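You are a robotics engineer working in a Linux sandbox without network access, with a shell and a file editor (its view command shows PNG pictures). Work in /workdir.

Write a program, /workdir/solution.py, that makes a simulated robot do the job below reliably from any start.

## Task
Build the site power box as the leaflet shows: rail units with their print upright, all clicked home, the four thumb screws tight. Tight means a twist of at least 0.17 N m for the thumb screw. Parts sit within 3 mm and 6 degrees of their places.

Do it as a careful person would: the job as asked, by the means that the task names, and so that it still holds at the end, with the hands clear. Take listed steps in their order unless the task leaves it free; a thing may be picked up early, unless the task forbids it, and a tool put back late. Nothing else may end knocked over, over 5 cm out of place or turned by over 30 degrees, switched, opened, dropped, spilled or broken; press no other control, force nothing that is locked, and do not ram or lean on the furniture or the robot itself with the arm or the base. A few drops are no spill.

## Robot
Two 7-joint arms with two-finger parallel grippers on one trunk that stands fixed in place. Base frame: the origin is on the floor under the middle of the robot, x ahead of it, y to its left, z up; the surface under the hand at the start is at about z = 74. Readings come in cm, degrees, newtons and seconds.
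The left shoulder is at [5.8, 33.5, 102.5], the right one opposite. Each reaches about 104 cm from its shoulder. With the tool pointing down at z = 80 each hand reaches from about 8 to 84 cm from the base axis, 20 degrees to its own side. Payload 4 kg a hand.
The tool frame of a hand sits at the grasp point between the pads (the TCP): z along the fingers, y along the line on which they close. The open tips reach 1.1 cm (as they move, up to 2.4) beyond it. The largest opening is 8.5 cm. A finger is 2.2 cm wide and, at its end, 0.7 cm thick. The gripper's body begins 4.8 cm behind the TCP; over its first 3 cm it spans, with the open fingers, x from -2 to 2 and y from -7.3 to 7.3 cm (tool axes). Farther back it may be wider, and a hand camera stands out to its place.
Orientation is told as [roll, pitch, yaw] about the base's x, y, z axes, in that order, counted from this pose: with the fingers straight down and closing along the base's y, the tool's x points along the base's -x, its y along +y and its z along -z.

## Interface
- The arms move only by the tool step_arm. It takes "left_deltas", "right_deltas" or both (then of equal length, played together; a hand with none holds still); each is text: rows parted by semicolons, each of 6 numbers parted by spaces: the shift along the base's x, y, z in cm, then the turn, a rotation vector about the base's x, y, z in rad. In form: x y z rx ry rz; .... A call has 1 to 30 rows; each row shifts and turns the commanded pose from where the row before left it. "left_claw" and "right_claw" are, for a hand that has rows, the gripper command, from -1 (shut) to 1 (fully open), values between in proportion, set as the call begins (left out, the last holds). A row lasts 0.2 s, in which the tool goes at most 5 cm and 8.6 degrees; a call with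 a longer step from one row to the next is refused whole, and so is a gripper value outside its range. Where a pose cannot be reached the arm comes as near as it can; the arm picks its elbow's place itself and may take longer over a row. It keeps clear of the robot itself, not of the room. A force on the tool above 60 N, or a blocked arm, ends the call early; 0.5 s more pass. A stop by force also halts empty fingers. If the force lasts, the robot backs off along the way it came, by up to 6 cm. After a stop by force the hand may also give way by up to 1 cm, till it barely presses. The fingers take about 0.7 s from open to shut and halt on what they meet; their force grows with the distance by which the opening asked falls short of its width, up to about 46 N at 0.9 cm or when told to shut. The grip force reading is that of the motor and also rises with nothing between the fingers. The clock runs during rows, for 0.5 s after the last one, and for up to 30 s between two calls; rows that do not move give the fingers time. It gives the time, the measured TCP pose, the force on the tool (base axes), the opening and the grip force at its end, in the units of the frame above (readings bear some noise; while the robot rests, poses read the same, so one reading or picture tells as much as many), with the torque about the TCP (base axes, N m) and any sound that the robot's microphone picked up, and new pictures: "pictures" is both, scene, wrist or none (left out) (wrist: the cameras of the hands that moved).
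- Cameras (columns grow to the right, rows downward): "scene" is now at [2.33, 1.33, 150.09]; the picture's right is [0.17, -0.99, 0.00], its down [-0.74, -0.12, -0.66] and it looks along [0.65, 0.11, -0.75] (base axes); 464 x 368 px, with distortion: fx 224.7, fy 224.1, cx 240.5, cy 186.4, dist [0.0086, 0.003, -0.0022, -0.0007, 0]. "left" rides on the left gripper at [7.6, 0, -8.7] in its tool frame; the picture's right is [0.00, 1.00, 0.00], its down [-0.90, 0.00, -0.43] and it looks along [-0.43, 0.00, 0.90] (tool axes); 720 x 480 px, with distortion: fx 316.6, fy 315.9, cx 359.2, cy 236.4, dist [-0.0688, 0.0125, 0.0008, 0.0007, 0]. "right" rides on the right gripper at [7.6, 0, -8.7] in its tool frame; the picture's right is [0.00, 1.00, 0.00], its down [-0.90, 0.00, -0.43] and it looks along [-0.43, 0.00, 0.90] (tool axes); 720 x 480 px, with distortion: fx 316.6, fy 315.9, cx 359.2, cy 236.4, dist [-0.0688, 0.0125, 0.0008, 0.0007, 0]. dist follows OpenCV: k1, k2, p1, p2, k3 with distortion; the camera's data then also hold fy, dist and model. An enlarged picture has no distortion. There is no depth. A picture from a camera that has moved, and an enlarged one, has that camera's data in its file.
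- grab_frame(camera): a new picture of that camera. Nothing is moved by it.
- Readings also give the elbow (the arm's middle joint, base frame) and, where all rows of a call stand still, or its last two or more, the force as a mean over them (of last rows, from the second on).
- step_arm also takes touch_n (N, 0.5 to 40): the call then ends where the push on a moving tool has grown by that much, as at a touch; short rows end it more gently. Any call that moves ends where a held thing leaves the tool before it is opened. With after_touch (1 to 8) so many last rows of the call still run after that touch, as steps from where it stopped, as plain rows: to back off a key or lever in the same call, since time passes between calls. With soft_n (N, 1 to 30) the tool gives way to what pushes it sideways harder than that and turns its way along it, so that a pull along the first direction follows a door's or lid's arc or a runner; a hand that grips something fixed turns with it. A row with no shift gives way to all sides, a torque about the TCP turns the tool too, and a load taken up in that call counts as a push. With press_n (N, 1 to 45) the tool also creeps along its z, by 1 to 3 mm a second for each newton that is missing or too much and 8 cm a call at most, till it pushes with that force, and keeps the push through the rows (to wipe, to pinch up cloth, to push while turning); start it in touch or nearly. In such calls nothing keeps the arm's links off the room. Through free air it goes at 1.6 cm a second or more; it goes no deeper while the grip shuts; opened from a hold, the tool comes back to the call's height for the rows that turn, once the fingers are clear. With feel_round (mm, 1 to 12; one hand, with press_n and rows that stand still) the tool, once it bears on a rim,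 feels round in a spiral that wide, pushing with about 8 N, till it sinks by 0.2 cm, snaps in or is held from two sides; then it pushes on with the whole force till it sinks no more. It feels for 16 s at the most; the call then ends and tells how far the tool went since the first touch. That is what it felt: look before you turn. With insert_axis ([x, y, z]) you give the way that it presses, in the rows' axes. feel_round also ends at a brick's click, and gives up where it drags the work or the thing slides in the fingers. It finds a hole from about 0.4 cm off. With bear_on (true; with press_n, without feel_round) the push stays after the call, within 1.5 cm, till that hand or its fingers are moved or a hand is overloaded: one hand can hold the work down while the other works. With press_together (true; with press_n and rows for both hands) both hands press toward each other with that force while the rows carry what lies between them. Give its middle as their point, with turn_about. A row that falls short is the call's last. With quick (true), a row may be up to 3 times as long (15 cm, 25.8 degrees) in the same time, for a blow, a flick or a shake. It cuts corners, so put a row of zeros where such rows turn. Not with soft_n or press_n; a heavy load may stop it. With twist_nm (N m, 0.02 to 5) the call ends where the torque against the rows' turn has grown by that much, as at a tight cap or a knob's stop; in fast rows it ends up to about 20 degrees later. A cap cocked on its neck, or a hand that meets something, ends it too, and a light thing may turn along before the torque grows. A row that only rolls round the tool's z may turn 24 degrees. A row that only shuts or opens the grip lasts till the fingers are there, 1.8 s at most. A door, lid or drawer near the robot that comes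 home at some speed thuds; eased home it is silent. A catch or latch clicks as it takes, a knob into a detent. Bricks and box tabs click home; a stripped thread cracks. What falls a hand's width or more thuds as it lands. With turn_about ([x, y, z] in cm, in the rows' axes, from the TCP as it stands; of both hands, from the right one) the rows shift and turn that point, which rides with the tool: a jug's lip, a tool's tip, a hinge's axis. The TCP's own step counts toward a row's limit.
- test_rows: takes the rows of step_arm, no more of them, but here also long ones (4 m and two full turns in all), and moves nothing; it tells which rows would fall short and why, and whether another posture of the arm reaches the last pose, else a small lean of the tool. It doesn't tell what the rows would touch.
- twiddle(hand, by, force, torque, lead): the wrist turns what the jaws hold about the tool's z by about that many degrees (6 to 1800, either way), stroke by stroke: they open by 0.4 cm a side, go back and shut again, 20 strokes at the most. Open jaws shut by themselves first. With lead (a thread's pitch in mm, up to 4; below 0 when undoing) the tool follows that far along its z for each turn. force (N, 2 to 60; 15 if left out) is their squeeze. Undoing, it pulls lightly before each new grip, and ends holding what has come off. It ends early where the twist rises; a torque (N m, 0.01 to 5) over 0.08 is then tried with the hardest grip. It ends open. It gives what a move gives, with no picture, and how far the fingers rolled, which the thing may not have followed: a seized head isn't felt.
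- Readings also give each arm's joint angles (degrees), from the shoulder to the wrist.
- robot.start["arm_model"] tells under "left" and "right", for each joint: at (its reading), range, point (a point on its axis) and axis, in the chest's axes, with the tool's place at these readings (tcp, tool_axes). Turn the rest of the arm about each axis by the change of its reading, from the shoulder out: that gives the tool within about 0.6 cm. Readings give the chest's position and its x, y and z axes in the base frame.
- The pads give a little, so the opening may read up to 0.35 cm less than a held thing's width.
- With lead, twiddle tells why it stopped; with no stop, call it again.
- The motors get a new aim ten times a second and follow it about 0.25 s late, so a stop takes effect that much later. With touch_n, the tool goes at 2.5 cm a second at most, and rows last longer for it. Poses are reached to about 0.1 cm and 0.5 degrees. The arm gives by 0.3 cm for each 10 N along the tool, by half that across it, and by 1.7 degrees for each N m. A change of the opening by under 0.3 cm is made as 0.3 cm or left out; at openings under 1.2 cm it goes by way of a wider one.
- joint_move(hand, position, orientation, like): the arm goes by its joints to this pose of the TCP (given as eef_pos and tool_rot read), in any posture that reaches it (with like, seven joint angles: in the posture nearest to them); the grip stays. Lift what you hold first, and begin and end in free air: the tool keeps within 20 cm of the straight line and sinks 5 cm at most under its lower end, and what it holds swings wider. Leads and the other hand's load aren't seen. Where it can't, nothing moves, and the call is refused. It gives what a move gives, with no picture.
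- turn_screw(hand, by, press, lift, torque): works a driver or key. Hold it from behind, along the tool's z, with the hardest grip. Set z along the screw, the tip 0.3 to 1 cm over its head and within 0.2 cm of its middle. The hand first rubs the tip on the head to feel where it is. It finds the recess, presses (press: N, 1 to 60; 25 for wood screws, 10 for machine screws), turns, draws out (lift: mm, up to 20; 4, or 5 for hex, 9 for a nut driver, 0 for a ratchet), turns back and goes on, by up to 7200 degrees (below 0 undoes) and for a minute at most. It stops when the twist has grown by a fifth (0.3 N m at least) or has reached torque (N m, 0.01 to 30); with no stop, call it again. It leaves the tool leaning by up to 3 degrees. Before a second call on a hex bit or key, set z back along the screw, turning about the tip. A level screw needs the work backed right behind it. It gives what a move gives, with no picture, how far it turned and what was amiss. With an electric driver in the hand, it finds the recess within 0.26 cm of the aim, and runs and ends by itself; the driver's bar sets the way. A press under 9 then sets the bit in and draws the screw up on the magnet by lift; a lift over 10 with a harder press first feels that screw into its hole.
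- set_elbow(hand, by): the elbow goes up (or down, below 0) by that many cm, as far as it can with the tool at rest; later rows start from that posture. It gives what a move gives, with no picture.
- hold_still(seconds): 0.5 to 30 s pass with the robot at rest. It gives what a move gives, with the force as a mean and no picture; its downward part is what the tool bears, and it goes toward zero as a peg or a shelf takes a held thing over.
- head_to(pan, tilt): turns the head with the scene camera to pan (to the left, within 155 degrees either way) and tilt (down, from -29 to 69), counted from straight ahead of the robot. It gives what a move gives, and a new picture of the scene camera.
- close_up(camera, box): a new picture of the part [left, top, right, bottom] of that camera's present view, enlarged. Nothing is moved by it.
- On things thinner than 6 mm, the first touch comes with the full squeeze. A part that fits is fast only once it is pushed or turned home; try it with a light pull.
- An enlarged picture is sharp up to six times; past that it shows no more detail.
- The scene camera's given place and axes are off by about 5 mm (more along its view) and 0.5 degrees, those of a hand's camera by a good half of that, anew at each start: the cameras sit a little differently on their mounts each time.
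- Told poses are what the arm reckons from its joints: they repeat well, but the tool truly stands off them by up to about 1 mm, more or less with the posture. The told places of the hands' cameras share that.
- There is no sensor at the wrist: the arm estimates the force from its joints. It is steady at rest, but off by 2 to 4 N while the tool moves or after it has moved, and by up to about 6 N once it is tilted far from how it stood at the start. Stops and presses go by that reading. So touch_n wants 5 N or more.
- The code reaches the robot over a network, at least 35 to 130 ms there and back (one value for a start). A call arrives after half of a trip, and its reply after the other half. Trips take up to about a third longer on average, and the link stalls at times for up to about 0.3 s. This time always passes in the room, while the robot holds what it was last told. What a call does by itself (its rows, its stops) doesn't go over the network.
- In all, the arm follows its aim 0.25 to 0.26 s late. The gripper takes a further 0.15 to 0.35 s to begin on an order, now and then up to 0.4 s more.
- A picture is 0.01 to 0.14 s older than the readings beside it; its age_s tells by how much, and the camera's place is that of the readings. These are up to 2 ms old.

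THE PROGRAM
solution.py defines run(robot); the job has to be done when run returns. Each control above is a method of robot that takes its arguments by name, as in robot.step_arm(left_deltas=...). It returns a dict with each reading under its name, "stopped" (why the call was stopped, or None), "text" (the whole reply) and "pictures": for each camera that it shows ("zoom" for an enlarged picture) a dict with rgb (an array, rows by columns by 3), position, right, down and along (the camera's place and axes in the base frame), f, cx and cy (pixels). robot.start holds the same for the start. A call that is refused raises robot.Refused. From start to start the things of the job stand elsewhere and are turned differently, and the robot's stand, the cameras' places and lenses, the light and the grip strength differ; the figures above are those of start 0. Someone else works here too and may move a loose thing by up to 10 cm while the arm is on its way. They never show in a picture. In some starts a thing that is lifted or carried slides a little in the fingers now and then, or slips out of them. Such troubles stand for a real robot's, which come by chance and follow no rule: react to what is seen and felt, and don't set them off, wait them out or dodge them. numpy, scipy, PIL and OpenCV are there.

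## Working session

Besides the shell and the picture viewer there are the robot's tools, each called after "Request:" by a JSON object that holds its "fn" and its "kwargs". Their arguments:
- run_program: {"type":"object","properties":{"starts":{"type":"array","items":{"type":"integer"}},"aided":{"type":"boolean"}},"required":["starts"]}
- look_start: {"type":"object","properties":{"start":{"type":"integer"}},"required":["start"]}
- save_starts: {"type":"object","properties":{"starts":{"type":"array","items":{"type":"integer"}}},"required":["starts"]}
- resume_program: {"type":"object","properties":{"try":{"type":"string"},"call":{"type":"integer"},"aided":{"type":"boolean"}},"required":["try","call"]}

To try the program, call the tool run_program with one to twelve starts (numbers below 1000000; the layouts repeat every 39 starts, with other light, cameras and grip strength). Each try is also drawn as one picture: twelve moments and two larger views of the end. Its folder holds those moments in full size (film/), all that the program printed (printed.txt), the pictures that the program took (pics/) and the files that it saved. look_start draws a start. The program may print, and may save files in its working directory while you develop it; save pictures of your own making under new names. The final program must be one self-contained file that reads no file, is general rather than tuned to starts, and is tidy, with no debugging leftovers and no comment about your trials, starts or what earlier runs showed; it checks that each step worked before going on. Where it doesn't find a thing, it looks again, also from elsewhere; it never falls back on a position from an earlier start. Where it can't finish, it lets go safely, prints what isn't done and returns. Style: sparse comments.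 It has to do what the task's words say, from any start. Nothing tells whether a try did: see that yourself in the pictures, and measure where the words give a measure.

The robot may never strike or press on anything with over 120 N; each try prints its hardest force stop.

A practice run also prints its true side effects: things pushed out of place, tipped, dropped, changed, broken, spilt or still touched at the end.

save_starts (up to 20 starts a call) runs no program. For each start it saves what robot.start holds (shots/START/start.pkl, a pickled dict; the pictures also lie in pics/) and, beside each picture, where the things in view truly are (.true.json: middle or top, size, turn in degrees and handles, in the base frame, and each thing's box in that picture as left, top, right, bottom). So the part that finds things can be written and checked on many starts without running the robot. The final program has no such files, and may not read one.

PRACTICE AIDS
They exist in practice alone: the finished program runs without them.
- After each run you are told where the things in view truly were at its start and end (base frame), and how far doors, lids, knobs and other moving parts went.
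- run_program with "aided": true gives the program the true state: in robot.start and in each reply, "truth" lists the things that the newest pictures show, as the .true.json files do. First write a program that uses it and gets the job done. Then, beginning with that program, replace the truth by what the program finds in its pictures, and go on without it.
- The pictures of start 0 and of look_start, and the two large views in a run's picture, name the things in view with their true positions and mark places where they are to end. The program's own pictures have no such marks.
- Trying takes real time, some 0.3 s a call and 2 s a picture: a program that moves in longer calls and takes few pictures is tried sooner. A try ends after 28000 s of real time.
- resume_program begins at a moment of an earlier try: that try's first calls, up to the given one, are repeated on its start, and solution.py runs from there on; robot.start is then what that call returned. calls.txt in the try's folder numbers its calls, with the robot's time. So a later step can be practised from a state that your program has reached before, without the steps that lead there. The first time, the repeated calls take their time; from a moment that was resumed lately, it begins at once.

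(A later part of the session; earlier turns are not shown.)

```bash
cd /workdir && ls src my && wc -l src/*
```

```text
my:
b1.py
b2.py
b3.py
b4.py
b5.py
b6.py
build.sh
c1.py
c2.py
col.npy
dbg.py
drops.py
e1.py
e2.py
e4.py
e5.py
e6.py
e7.py
ed.py
env.py
f.sh
g1.py
g2.py
g3.py
g4.py
gpar.sh
h0.py
h1.py
h2.py
h3.py
inj.py
j1.py
k1.py
k2.py
k3.py
kin0.py
lab0.pkl
lab10.pkl
lab16.pkl
lab21.pkl
lab27.pkl
lab3.pkl
lab38.pkl
lab7.pkl
leaf0.png
leaf1.png
leaf2.png
lib0.py
m.png
m1.pkl
m1.py
m2.png
m2.py
m3.py
m4.py
m5.py
meas.py
mont.py
p1.py
p2.py
p3.py
p4.py
p5.py
p6.py
p7.py
par.sh
q1.py
q2.py
q3.py
q4.py
scenes0.png
scenes1.png
scenes2.png
scenes3.png
src_old
sum.py
summ.py
t1.py
t2.py
t3.py
t4.py
v0.py
w1.py
w2.py
x1.py

src:
00_head.py
05_col.py
10_shape.py
15_parts.py
20_sight.py
30_scene.py
35_room.py
40_arm.py
50_plan.py
60_job.py
   111 src/00_head.py
    53 src/05_col.py
   121 src/10_shape.py
   245 src/15_parts.py
   420 src/20_sight.py
   189 src/30_scene.py
   114 src/35_room.py
   268 src/40_arm.py
   264 src/50_plan.py
   401 src/60_job.py
  2186 total
```

```bash
cd /workdir && cat src/00_head.py src/05_col.py src/10_shape.py src/15_parts.py
```

```text
"""Builds the site power box. Lengths are in cm, angles in degrees, poses are 4x4 matrices."""
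import copy
import itertools
from contextlib import contextmanager, suppress
from functools import cached_property, lru_cache
from typing import NamedTuple

import cv2
import numpy as np
from scipy.ndimage import gaussian_filter1d
from scipy.spatial import ConvexHull
from scipy.spatial.transform import Rotation

X, Y, Z = np.eye(3)
DOWN = np.diag([-1.0, 1.0, -1.0])
TABLE_Z = 74.0
TABLE_HALF = np.array([35.0, 65.0])
HANDS = ("left", "right")
WIDEST = 8.52


class Failed(Exception):
    """A step did not work; the caller may look again and retry."""


# ---------------------------------------------------------------- poses

def turn(axis, degrees):
    a = np.radians(np.asarray(degrees, float))
    i, j = {"x": (1, 2), "y": (2, 0), "z": (0, 1)}[axis]
    m = np.zeros(a.shape + (3, 3))
    m[..., 3 - i - j, 3 - i - j] = 1
    m[..., i, i] = m[..., j, j] = np.cos(a)
    m[..., j, i] = np.sin(a)
    m[..., i, j] = -np.sin(a)
    return m


def pose(position=(0, 0, 0), rotation=np.eye(3)):
    position, rotation = np.asarray(position, float), np.asarray(rotation, float)
    m = np.zeros(np.broadcast_shapes(position.shape[:-1], rotation.shape[:-2]) + (4, 4))
    m[..., :3, :3], m[..., :3, 3], m[..., 3, 3] = rotation, position, 1
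    return m


def yawed(degrees):
    return pose(rotation=turn("z", degrees))


def inv(m):
    return np.linalg.inv(m)


def apply(m, points):
    offset = m[..., None, :3, 3] if m.ndim > 2 else m[:3, 3]
    return np.asarray(points, float) @ np.swapaxes(m[..., :3, :3], -1, -2) + offset


def raised(m, by):
    return pose(np.multiply.outer(by, Z)) @ m


def backed(m, by):
    return m @ pose(np.multiply.outer(by, -Z))


def unit(v):
    return v / (np.linalg.norm(v, axis=-1, keepdims=True) + 1e-12)


def rotvec(rotation):
    return Rotation.from_matrix(rotation).as_rotvec()


def spin(vector):
    return Rotation.from_rotvec(vector).as_matrix()


def twist(six):
    return pose(six[:3], spin(six[3:]))


def aligning(a, b):
    """The least turn that takes direction a to direction b."""
    axis = np.cross(a, b)
    if np.linalg.norm(axis) < 1e-6 and a @ b < 0:
        return spin(np.pi * unit(np.cross(a, X if abs(a[0]) < 0.9 else Y)))
    return spin(unit(axis) * np.arctan2(np.linalg.norm(axis), a @ b))


def angle(a, b):
    trace = np.sum(a[..., :3, :3] * b[..., :3, :3], axis=(-1, -2))
    return np.degrees(np.arccos(np.clip((trace - 1) / 2, -1, 1)))


def distance(a, b):
    return np.linalg.norm(a[..., :3, 3] - b[..., :3, 3], axis=-1)


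def heading(m):
    return np.degrees(np.arctan2(m[..., 1, 0], m[..., 0, 0]))


def grid(*axes):
    return np.stack(np.meshgrid(*axes, indexing="ij"), -1).reshape(-1, len(axes))


def spaced(low, high, step):
    return np.linspace(low, high, int(np.ceil((high - low) / step - 1e-6)) + 1)


# ---------------------------------------------------------------- colours

# Each material in deep shade, in dim light and in full light, when the table has the colour TABLE_TINT.
TABLE_TINT = np.array([108.0, 140.0, 133.0])
COLOURS = {
    "table": ((34, 48, 46), (67, 88, 83), (134, 173, 164)),
    "glass": ((56, 73, 73), (74, 93, 93), (141, 173, 173)),
    "white": ((66, 71, 66), (190, 187, 176), (255, 255, 247)),
    "grey": ((47, 51, 50), (122, 124, 122), (190, 190, 187)),
    "slate": ((36, 42, 43), (82, 86, 85), (150, 150, 147)),
    "black": ((8, 8, 8), (15, 15, 15), (90, 86, 81)),
    "floor": ((55, 55, 52), (92, 90, 86), (238, 230, 212)),
    "steel": ((45, 52, 50), (98, 104, 100), (255, 255, 255)),
    "paper": ((78, 73, 63), (180, 168, 152), (260, 246, 224)),
    "wood": ((45, 40, 24), (195, 168, 125), (265, 235, 182)),
    "copper": ((65, 38, 15), (185, 112, 62), (262, 245, 195)),
    "brass": ((60, 50, 20), (120, 100, 40), (230, 195, 90)),
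    "red": ((42, 19, 16), (160, 34, 30), (230, 68, 58)),
    "orange": ((100, 42, 12), (215, 97, 27), (265, 132, 48)),
    "yellow": ((55, 48, 6), (168, 137, 22), (255, 210, 65)),
    "green": ((16, 52, 24), (44, 130, 66), (80, 188, 102)),
    "blue": ((18, 37, 72), (38, 75, 142), (78, 132, 222)),
}
MATERIALS = list(COLOURS)
BLACK = MATERIALS.index("black")
SHINE = np.array([{"copper": 1.8, "brass": 1.5, "steel": 1.4}.get(m, 1) for m in MATERIALS], np.float32)
PALEST = np.array([0.58 if m in ("red", "orange", "yellow", "green", "blue") else 1 for m in MATERIALS], np.float32)


def opponent(rgb):
    """Brightness, warmth and greenness."""
    return rgb @ np.array([[1 / 3, 1, -0.5], [1 / 3, 0, 1], [1 / 3, -1, -0.5]], np.float32)


SHADES = opponent(np.array(list(COLOURS.values()), np.float32))
HUES = np.array([[np.interp(np.arange(256), np.r_[0, s[:, 0]], np.r_[0, s[:, k]]) for k in (1, 2)] for s in SHADES], np.float32)


def likeness(colour, material, lit=True):
    """How well opponent colours suit a material, from 0 to 1; lit surfaces face upward, and a sheen makes them paler."""
    light = colour[..., 0]
    level = np.clip(light, 0, 255).astype(int)
    warm, green = HUES[material, 0, level], HUES[material, 1, level]
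    strength = (colour[..., 1] * warm + 4 * colour[..., 2] * green) / (warm ** 2 + 4 * green ** 2 + 1)
    strength = np.clip(strength, PALEST[material], 1)
    warm, green = warm * strength, green * strength
    vivid, very_green = np.abs(warm), np.maximum(np.abs(green) - 14, 0)
    low = np.where(lit, SHADES[material, 1, 0], SHADES[material, 0, 0])
    mirroring = np.where(np.equal(material, BLACK) & np.logical_not(lit), np.clip((60 - light) / 15, 0, 1), 0)
    errors = [(light - np.clip(light, low, SHADES[material, 2, 0] / np.sqrt(strength))) / (5 + 0.1 * light + 0.12 * vivid + 0.2 * very_green),
              (colour[..., 1] - warm) / (7 + 0.04 * light + 0.14 * vivid + 10 * mirroring),
              (colour[..., 2] - green) / (2.6 + 0.012 * light + 0.035 * vivid + 0.17 * very_green + 3 * mirroring)]
    return np.exp(-sum(e ** 2 for e in errors) / 2 / SHINE[material] ** 2)
# ---------------------------------------------------------------- shapes

def span(v):
    return (-v, v) if np.isscalar(v) else sorted(v)


def block(material, x, y, z, top=0.0, bottom=0.0):
    """A box with bevelled top or bottom edges; a single number means minus to plus."""
    (x0, x1), (y0, y1) = span(x), span(y)
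    levels = [(z[0], bottom), (z[0] + bottom, 0), (z[1] - top, 0), (z[1], top)]
    return material, np.array([(a, b, h) for h, k in levels for a in (x0 + k, x1 - k) for b in (y0 + k, y1 - k)])


def drum(material, profile, x=0.0, y=0.0, sides=24):
    """A turned solid from (height, radius) pairs."""
    a = np.arange(sides) * 2 * np.pi / sides
    return material, np.array([(x + r * c, y + r * s, h) for h, r in profile for c, s in zip(np.cos(a), np.sin(a))])


def disc(material, radius, height, x=0.0, y=0.0):
    return drum(material, [(height - 0.05, radius), (height + 0.01, radius)], x, y, sides=12)


def slab(material, x, y, profile):
    """A plate with rounded corners of the given (height, radius) profile."""
    radius = max(r for _, r in profile)
    return material, np.vstack([drum(material, profile, a, b, 12)[1] for a in span(x - radius) for b in span(y - radius)])


def moved(solid, by):
    return solid[0], apply(by, solid[1])


class Shape:
    """A union of convex solids; those without a material are holes."""

    def __init__(self, solids):
        self.solids, planes, owners, edges, faces = [], [], [], [], []
        for index, (material, points) in enumerate(solids):
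            hull = ConvexHull(points)
            own, face = np.unique(hull.equations.round(5) + 0.0, axis=0, return_inverse=True)
            face = face.ravel()
            for i, k in zip(*np.nonzero(face[:, None] < face[hull.neighbors])):
                edges.append(points[np.delete(hull.simplices[i], k)])
                faces.append((len(planes) + face[i], len(planes) + face[hull.neighbors[i, k]]))
            planes += list(own)
            owners += [index] * len(own)
            self.solids.append(points[hull.vertices])
        self.planes, self.owner = np.array(planes, np.float32), np.array(owners)
        self.edges, self.faces = np.array(edges), np.array(faces)
        self.first = np.searchsorted(self.owner, np.arange(len(solids)))
        self.material = np.array([MATERIALS.index(m) if m else -1 for m, _ in solids])
        self.hollow = self.material < 0
        self.sharp = np.sum(self.planes[self.faces[:, 0], :3] * self.planes[self.faces[:, 1], :3], 1) < 0.8
        points = np.vstack([p for m, p in solids if m])
        self.corners = points[ConvexHull(points).vertices]
        self.centre = (points.min(0) + points.max(0)) / 2
        self.radius = np.linalg.norm(points - self.centre, axis=1).max()

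    def clearance(self, points):
        """Roughly how far points lie outside the shape."""
        heights = (self.planes[:, :3] @ np.float32(part).T + self.planes[:, 3:] for part in np.array_split(points, len(points) // 4000 + 1))
        return np.concatenate([np.maximum.reduceat(part, self.first)[~self.hollow].min(0) for part in heights])

    def cast(self, eye, targets):
        """Along rays from the eye: depth (1 at the target), material and surface normal."""
        height = -(self.planes[:, :3] @ eye.astype(np.float32) + self.planes[:, 3])
        slope = self.planes[:, :3] @ (targets - eye).T.astype(np.float32)
        slope[np.abs(slope) < 1e-9] = 1e-9
        t = height[:, None] / slope
        enter = np.maximum.reduceat(np.where(slope < 0, t, -1e9), self.first)
        leave = np.minimum.reduceat(np.where(slope > 0, t, 1e9), self.first)
        for h in np.flatnonzero(self.hollow):
            inside = (enter >= enter[h]) & (enter < leave[h]) & ~self.hollow[:, None]
            enter = np.where(inside, leave[h], enter)
        enter = np.where((enter < leave) & (enter > 0) & ~self.hollow[:, None], enter, np.inf)
        solid, depth = enter.argmin(0), enter.min(0)
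        sign = np.where(self.hollow[self.owner], -1, 1)[:, None]
        plane = ((t == depth) & (slope * sign < 0)).argmax(0)
        return depth, self.material[solid], (self.planes[:, :3] * sign)[plane]

    @lru_cache(64)
    def surface(self, count):
        """About count points spread over the outside, with their materials and normals."""
        random, found = np.random.default_rng(0), []
        for direction in unit(random.normal(size=(40, 3))):
            eye, targets = self.centre + 50 * self.radius * direction, self.centre + self.radius * random.uniform(-1, 1, (count, 3))
            depth, material, normal = self.cast(eye, targets)
            hit = np.isfinite(depth)
            found.append((eye + depth[hit, None] * (targets[hit] - eye), material[hit], normal[hit]))
        points, material, normal = map(np.concatenate, zip(*found))
        chosen = random.permutation(len(points))[:count]
        return np.float32(points[chosen]), material[chosen], np.float32(normal[chosen])

    def outline(self, eye, spacing):
        """Points on the edges that may show from the eye, with their directions."""
        facing = (self.planes[:, :3] @ eye + self.planes[:, 3] > 0)[self.faces]
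        hollow = self.hollow[self.owner[self.faces[:, 0]]]
        chosen = np.flatnonzero(np.where(hollow, self.sharp, (facing[:, 0] != facing[:, 1]) | (facing[:, 0] & self.sharp)))
        start, along = self.edges[chosen, 0], self.edges[chosen, 1] - self.edges[chosen, 0]
        counts = (np.linalg.norm(along, axis=1) / spacing + chosen * 0.618 % 1).astype(int)
        edge = np.repeat(np.arange(len(chosen)), counts)
        share = (np.arange(len(edge)) - np.repeat(counts.cumsum() - counts, counts) + 0.5) / counts[edge]
        return start[edge] + share[:, None] * along[edge], unit(along[edge])


def cast(parts, eye, targets):
    """What rays meet first among (shape, pose) pairs and the table: depth, material, normal, part index."""
    rays = targets - eye
    depth = (TABLE_Z - eye[2]) / np.minimum(rays[:, 2], -1e-6)
    material, owner, normal = np.zeros(len(rays), int), np.full(len(rays), -1), np.tile(Z, (len(rays), 1))
    for index, (shape, at) in enumerate(parts):
        near = np.flatnonzero(np.linalg.norm(np.cross(unit(rays), apply(at, shape.centre) - eye), axis=1) < shape.radius)
        if len(near):
            d, m, n = shape.cast(apply(inv(at), eye), apply(inv(at), targets[near]))
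            hit = d < depth[near]
            near = near[hit]
            depth[near], material[near], normal[near], owner[near] = d[hit], m[hit], n[hit] @ at[:3, :3].T, index
    return depth, material, normal, owner


# ---------------------------------------------------------------- the parts

BOTH = (-1, 1)
FLOOR, RIM = 0.6, 5.4
RIBS = -11.7 + np.r_[0, 4, 8 + 2.2 * np.arange(8)]
RAIL_Y, POCKET_Y, BUSBAR_Y = 4.2, -5.4, -0.7
POCKETS = (-7.6, 0, 7.6)
SCREW_HEAD, SCREW_TRAVEL, SCREW_TURN = 2.2, 0.6, 2160
BOSSES = [(13.3 * a, 8.0 * b) for a, b in ((-1, -1), (1, 1), (1, -1), (-1, 1))]


def case_solids():
    wall = (FLOOR, RIM)
    solids = [block("black", 14.5, (8.83 * k, 9.2 * k), wall) for k in BOTH]
    solids += [block("black", (-14.5, -14.13), (1.4 * k, 9.2 * k), wall) for k in BOTH]
    solids += [block("black", (14.13, 14.5), 9.2, wall), block("black", (-14.5, -14.13), 1.4, (FLOOR, 2.0))]
    solids += [block("floor", 14.5, 9.2, (0, FLOOR)), block("steel", 11.7, (RAIL_Y - 1.72, RAIL_Y + 1.72), (FLOOR, 1.1))]
    solids += [drum("black", [(FLOOR, 0.8), (RIM, 0.8)], x, y, 16) for x, y in BOSSES]
    solids += [block("black", (x - 0.15, x + 0.15), (RAIL_Y - 2.4, RAIL_Y + 2.4), (FLOOR, 1.65), top=0.08) for x in RIBS]
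    for x, k in itertools.product(POCKETS, BOTH):
        solids += [block("black", (x + 2.05 * k, x + 2.35 * k), (POCKET_Y - 2.05, POCKET_Y + 2.05), (FLOOR, 1.58), top=0.08),
                   block("black", (x - 2.35, x + 2.35), (POCKET_Y + 1.75 * k, POCKET_Y + 2.05 * k), (FLOOR, 1.58), top=0.08)]
    for k in BOTH:
        solids.append(block("black", (7.62 * k, 7.88 * k), (BUSBAR_Y - 0.8, BUSBAR_Y + 0.8), (FLOOR, 1.97)))
        solids += [block("black", (6.4 * k, 7.7 * k), (BUSBAR_Y + 0.55 * j, BUSBAR_Y + 0.8 * j), (FLOOR, 1.97)) for j in BOTH]
    return solids


def cover_solids():
    through = (0.49, 0.91)
    solids = [slab("yellow", 14.5, 9.2, [(0.5, 0.7), (0.9, 0.7)]), block(None, 11.65, (RAIL_Y - 2.37, RAIL_Y + 2.37), through)]
    solids += [drum(None, [(z, 2.31) for z in through], x, POCKET_Y) for x in POCKETS]
    solids += [disc("black", 0.37, 0.9, x, y) for x, y in BOSSES]
    solids.append(block("black", 4.9, (-1.77, -0.43), (3.1, 4.3), top=0.12, bottom=0.12))
    for k in BOTH:
        solids += [block("black", (4.0 * k, 4.9 * k), (-1.7, -0.5), (0.9, 3.3)), block("black", 10, (8.5 * k, 8.78 * k), (0, 0.5)),
                   block("yellow", (12.26 * k, 12.56 * k), (RAIL_Y - 1.5, RAIL_Y + 1.5), (0.9, 1.4))]
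        solids += [block("yellow", (7.5 * k, 10 * k), (RAIL_Y + 2.77 * j, RAIL_Y + 3.07 * j), (0.9, 1.4)) for j in BOTH]
    return solids


def unit_solids(colour, half, lever=None, dot=None):
    solids = [block(colour, half, 4, (0.55, 4.4)), block(colour, half, 2.25, (4.4, 6), top=0.15)]
    solids += [block(colour, half, (1.8 * k, 4 * k), (0, 0.55), bottom=0.17) for k in BOTH]
    if lever:
        return solids + [block(lever, half - 0.3, (-1.17, -0.32), (6, 6.8), top=0.1)]
    return solids + [drum(dot, [(6, 0.38), (6.08, 0.33)], y=-0.8, sides=12)]


def outlet_solids(colour):
    return [drum(colour, [(4.6, 2.18), (7.55, 2.18), (7.8, 1.98)], sides=32),
            slab(colour, 2.7, 2.7, [(4.05, 0.17), (4.13, 0.25), (4.52, 0.25), (4.6, 0.17)]),
            block("slate", 2, 1.7, (0, 4.05), bottom=0.2), disc("black", 0.36, 7.8, y=-0.86),
            *[disc("black", 0.26, 7.8, 0.77 * k, 0.47) for k in BOTH]]


def gland_solids():
    solids = [block("white", 0.25, 1.34, (0, 3.4))]
    for k in BOTH:
        outward = pose((0, 0, 1.7), turn("y", 90 * k))
        solids += [block("white", (0.25 * k, 0.6 * k), 1.9, (0, 3.4)), moved(disc("black", 0.6, 1.7), outward),
                   moved(drum("white", [(0.6, 1.3), (1.4, 1.3), (1.7, 1.0)], sides=6), outward)]
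    return solids


def busbar_solids():
    return [block("copper", 7.2, 0.34, (1.8, 2.7)), block("black", 7.5, 0.5, (0, 1.8))]


def screw_solids():
    return [drum("steel", [(2.4, 0.95), (2.55, 1.1), (3.65, 1.1), (3.8, 0.95)]),
            drum("steel", [(1.4, 0.66), (2.4, 0.66)], sides=16), drum("steel", [(0, 0.25), (1.4, 0.25)], sides=12)]


def leaflet_solids():
    sheet = np.array([(x, y, z) for x in span(21) for y, z in ((0, 0), (14, 26.6), (14.3, 26.6), (0.3, 0))])
    return [("paper", sheet), block("floor", 21, (0.3, 19), (0, 0.2))]


def strip_solids():
    return [block("wood", 8.45, 1.4, (0, 1.6))]


class Hold(NamedTuple):
    """Two opposite faces, across the y axis of a frame in the part, and the leans about y from which to take them."""
    width: float
    x: float
    z: tuple
    frame: np.ndarray = np.eye(4)
    leans: tuple = (0, 45)
    cost: float = 0.0


class Kind:
    """A sort of thing: its shape, how it may lie, the turns that leave its outline alike or all of it the same, and its holds."""

    def __init__(self, name, solids, lying=(), alike=(0,), same=(0,), holds=(), spare=(), colour=None, plainness=1.0):
        self.name, self.solids, self.lying, self.holds, self.spare, self.plainness = name, solids, lying, holds, spare, plainness
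        self.alike, self.same = yawed(alike), yawed(same)
        self.colour = MATERIALS.index(colour or solids[0][0])
        self.marks = [MATERIALS.index(solids[-1][0])]

    @cached_property
    def shape(self):
        return Shape(self.solids)

    @cached_property
    def rests(self):
        """Poses on the table, upright first, with the middle over the origin."""
        return np.array([self.lowered(pose(rotation=turn(*way))) for way in [("x", 0), *self.lying]])

    def lowered(self, at):
        """A pose turned alike, with the middle over the origin and the lowest corner on the table."""
        x, y, _ = at[:3, :3] @ self.shape.centre
        return pose((-x, -y, TABLE_Z - (self.shape.corners @ at[2, :3]).min()), at[:3, :3])

    def at_rest(self, at):
        return angle(self.settled(at), at) < 7 and abs(apply(self.settled(at), self.shape.centre) - apply(at, self.shape.centre))[2] < 0.45

    def settled(self, at):
        """The nearest pose in which it rests on the table."""
        rests = (self.rests[:, None] @ self.alike[:2]).reshape(-1, 4, 4)
        rest = rests[np.argmax(rests[:, 2, :3] @ at[2, :3])]
        relative = at[:3, :3] @ rest[:3, :3].T
        degrees = np.degrees(np.arctan2(relative[1, 0] - relative[0, 1], relative[0, 0] + relative[1, 1]))
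        return pose(apply(at, self.shape.centre) * (1, 1, 0), turn("z", degrees)) @ rest


def rail_unit(name, colour, half, **mark):
    ends = [pose((0, 0, 2.2), turn("x", 90 * k)) for k in BOTH]
    holds = [Hold(4.5, half, (4.4, 5.85), leans=(0, 90)), Hold(8.0, half, (1.5, 4.4), leans=(30, 135), cost=3.5),
             *[Hold(4.4, half, (2.35, 3.85), end, (45, 135), 1.0) for end in ends]]
    spare = [*[Hold(4.4, half, (2.35, 3.85), end, (0, 30), 1.0) for end in ends], *[Hold(2 * half, 2, (1.5, 4), end @ yawed(90)) for end in ends],
             Hold(2 * half, 2.25, (3.5, 6), yawed(90), cost=1.0), Hold(2 * half, 4, (-3, -0.55), pose(rotation=DOWN) @ yawed(90))]
    return Kind(name, unit_solids(colour, half, **mark), [("y", 90)], (0, 180), holds=holds, spare=spare)


def outlet(name, colour):
    holds, spare = [Hold(4.36, 0.4, (4.6, 7.55), yawed(d), (0, 30 if d % 90 else 90)) for d in range(0, 180, 30)], []
    for width, half, frame in ((3.4, 2, yawed(0)), (4, 1.7, yawed(90))):
        holds.append(Hold(width, half, (1.2, 4.0), frame, (75, 135), 0.5))
        spare += [Hold(width, half, (-2.5, 0), frame @ pose(rotation=DOWN), (0, 30)), Hold(5.4, 2.4, (4.05, 4.6), frame, (45, 135), 2.0)]
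    return Kind(name, outlet_solids(colour), [("y", 80), ("x", 76)], (0, 180, 90, 270), holds=holds, spare=spare)


def lengthwise(askew):
    """A hold on the two ends of a screw that lies too near a wall for the fingers to pass beside it."""
    frame = pose((0, 0, 1.9), turn("y", -90)) @ yawed(90 + askew) @ pose((askew / 60, -0.13 * bool(askew), 0))
    return Hold(4.0 if askew else 3.8, 0.3, (-0.5, -0.25), frame, cost=abs(askew) / 10)


CASE = Kind("case", case_solids(), colour="floor")
LEAFLET = Kind("leaflet", leaflet_solids(), plainness=0.6)
STRIP = Kind("screw holder", strip_solids(), alike=(0, 180), same=(0, 180))
GLAND = Kind("cable gland", gland_solids(), alike=(0, 180), same=(0, 180),
             holds=[Hold(3.4, 0.8, (0.9, 2.5), yawed(90))],
             spare=[Hold(3.4, 0.8, (0.9, 2.5), yawed(90), (60, 135)), Hold(3.8, 0.6, (0.2, 3.2), leans=(0, 135), cost=1.0)])
BUSBAR = Kind("busbar", busbar_solids(), [("x", 90)], (0, 180), (0, 180),
              [Hold(1.0, 7, (0.2, 1.8)), Hold(0.68, 7, (1.8, 2.7), cost=1.0)], plainness=0.75)
MAIN = rail_unit("main switch", "red", 1.8, lever="black")
TRIP = rail_unit("earth leakage trip", "grey", 1.8, lever="blue")
SURGE = rail_unit("surge arrester", "orange", 0.9, dot="green")
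LAMP = rail_unit("supply lamp", "black", 0.9, dot="red")
BREAKER = rail_unit("circuit breaker", "white", 0.9, lever="black")
NEUTRAL = rail_unit("neutral block", "blue", 0.9, dot="brass")
EARTH = rail_unit("earth block", "green", 0.9, dot="brass")
RAIL_UNITS = [MAIN, TRIP, SURGE, LAMP, BREAKER, BREAKER, BREAKER, NEUTRAL, EARTH]
YELLOW_OUTLET, BLUE_OUTLET = outlet("yellow outlet", "yellow"), outlet("blue outlet", "blue")
OUTLETS = [YELLOW_OUTLET, BLUE_OUTLET, BLUE_OUTLET]
COVER = Kind("cover", cover_solids(), holds=[Hold(1.34, 3.5, (3.2, 4.2), pose((0, -1.1, 0)))])
SCREW = Kind("thumb screw", screw_solids(), [("y", 90), ("y", 72), ("y", 180)], same=range(0, 360, 30), plainness=0.8,
             holds=[Hold(SCREW_HEAD, 0.35, (2.5, 3.7), yawed(d), (0, 30 if d else 135)) for d in range(0, 180, 30)],
             spare=[lengthwise(d) for d in (0, 8, -8, 16, -16, 28, -28)])
WINDOW = Kind("window", [block("glass", 12.2, 2.7, (0, 2.4))], alike=(0, 180), same=(0, 180), holds=[Hold(5.4, 11, (0.2, 2.4))],
              plainness=0.8)

# The leaflet's order, with each part's place in the case.
STEPS = [(GLAND, (-14.315, 0, 2.0)), (BUSBAR, (0, BUSBAR_Y, FLOOR)),
         *[(kind, (x, RAIL_Y, FLOOR)) for kind, x in zip(RAIL_UNITS, (RIBS[1:] + RIBS[:-1]) / 2)],
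         *[(kind, (x, POCKET_Y, FLOOR)) for kind, x in zip(OUTLETS, POCKETS)],
         (COVER, (0, 0, RIM - 0.5)), *[(SCREW, (x, y, RIM - 1.0)) for x, y in BOSSES], (WINDOW, (0, RAIL_Y, RIM + 0.4))]


class Thing:
    """One thing. It is astray when it does not simply rest on the table, and lost when it has no pose."""

    def __init__(self, kind, at=None):
        self.kind, self.pose, self.seated, self.oriented = kind, at, [], len(kind.alike) <= len(kind.same)
        self.former = self.last = None
        self.astray, self.trust, self.handled, self.shunned = False, 1, 0, []

    def put(self, at):
        self.pose = min(at @ self.kind.same, key=lambda twin: twin[2, 0]) if self.astray else self.kind.settled(at)

    def copy(self, at):
        twin = copy.copy(self)
        twin.pose = at
        return twin

    @property
    def parts(self):
        return [(self.kind.shape, self.pose)] + [(kind.shape, self.pose @ seat) for kind, seat in self.seated]

    @property
    def centre(self):
        return apply(self.pose, self.kind.shape.centre)

    @property
    def footprint(self):
        return cv2.convexHull(np.float32(apply(self.pose, self.kind.shape.corners)[:, :2]))

    def overlaps(self, other):
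        a, b = self.footprint, other.footprint + np.float32([0.013, 0.007])
        return cv2.intersectConvexConvex(a, b)[0] > 0.25 * min(cv2.contourArea(a), cv2.contourArea(b))


def fingertip(gap):
    """How far the tips reach beyond the tool's origin."""
    return np.sqrt(5.75 ** 2 - (gap / 2 - 0.57) ** 2) - 3.3


def hand_boxes(shut, opening):
    """The room that the gripper takes between two gaps, in its tool frame: fingertips, links and body."""
    tip, root, inner, outer = fingertip(shut), fingertip(opening), shut / 2, opening / 2
    tips = [box for k in BOTH for box in ((1.1, (k * inner, k * (outer + 0.7)), (root - 3.75, tip)),
                                          (0.75, (k * outer, k * (outer + 1.3)), (root - 3.9, tip - 0.65)))]
    links = [(1.6, (k * (inner + 0.2), k * (outer + 3.3)), (root - 6, tip - 3.8)) for k in BOTH] + [(2, 6.1 + 0.16 * opening, (-9.5, -4.8))]
    body = [(3.8, 3.8, (-20, -10)), ((-5.4, -3), 1.6, (-12, -8.2)), ((3.5, 9.8), 1.6, (-12, -8.2)),
            ((3.5, 8), 4.7, (-17, -14)), (4.8, 4.8, (-36, -20))]
    return tips, links, body


def box_points(boxes, step):
    """Points over the faces of boxes."""
    found = []
    for box in boxes:
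        points = grid(*[spaced(*span(side), step) for side in box])
        found.append(points[((points == points.min(0)) | (points == points.max(0))).any(1)])
    return np.vstack(found)


@lru_cache(64)
def finger_shape(gap):
    tips, links, _ = hand_boxes(gap, gap)
    return Shape([block("black", *[np.add(span(side), (-0.1, 0.1)) for side in box]) for box in tips + links])
```

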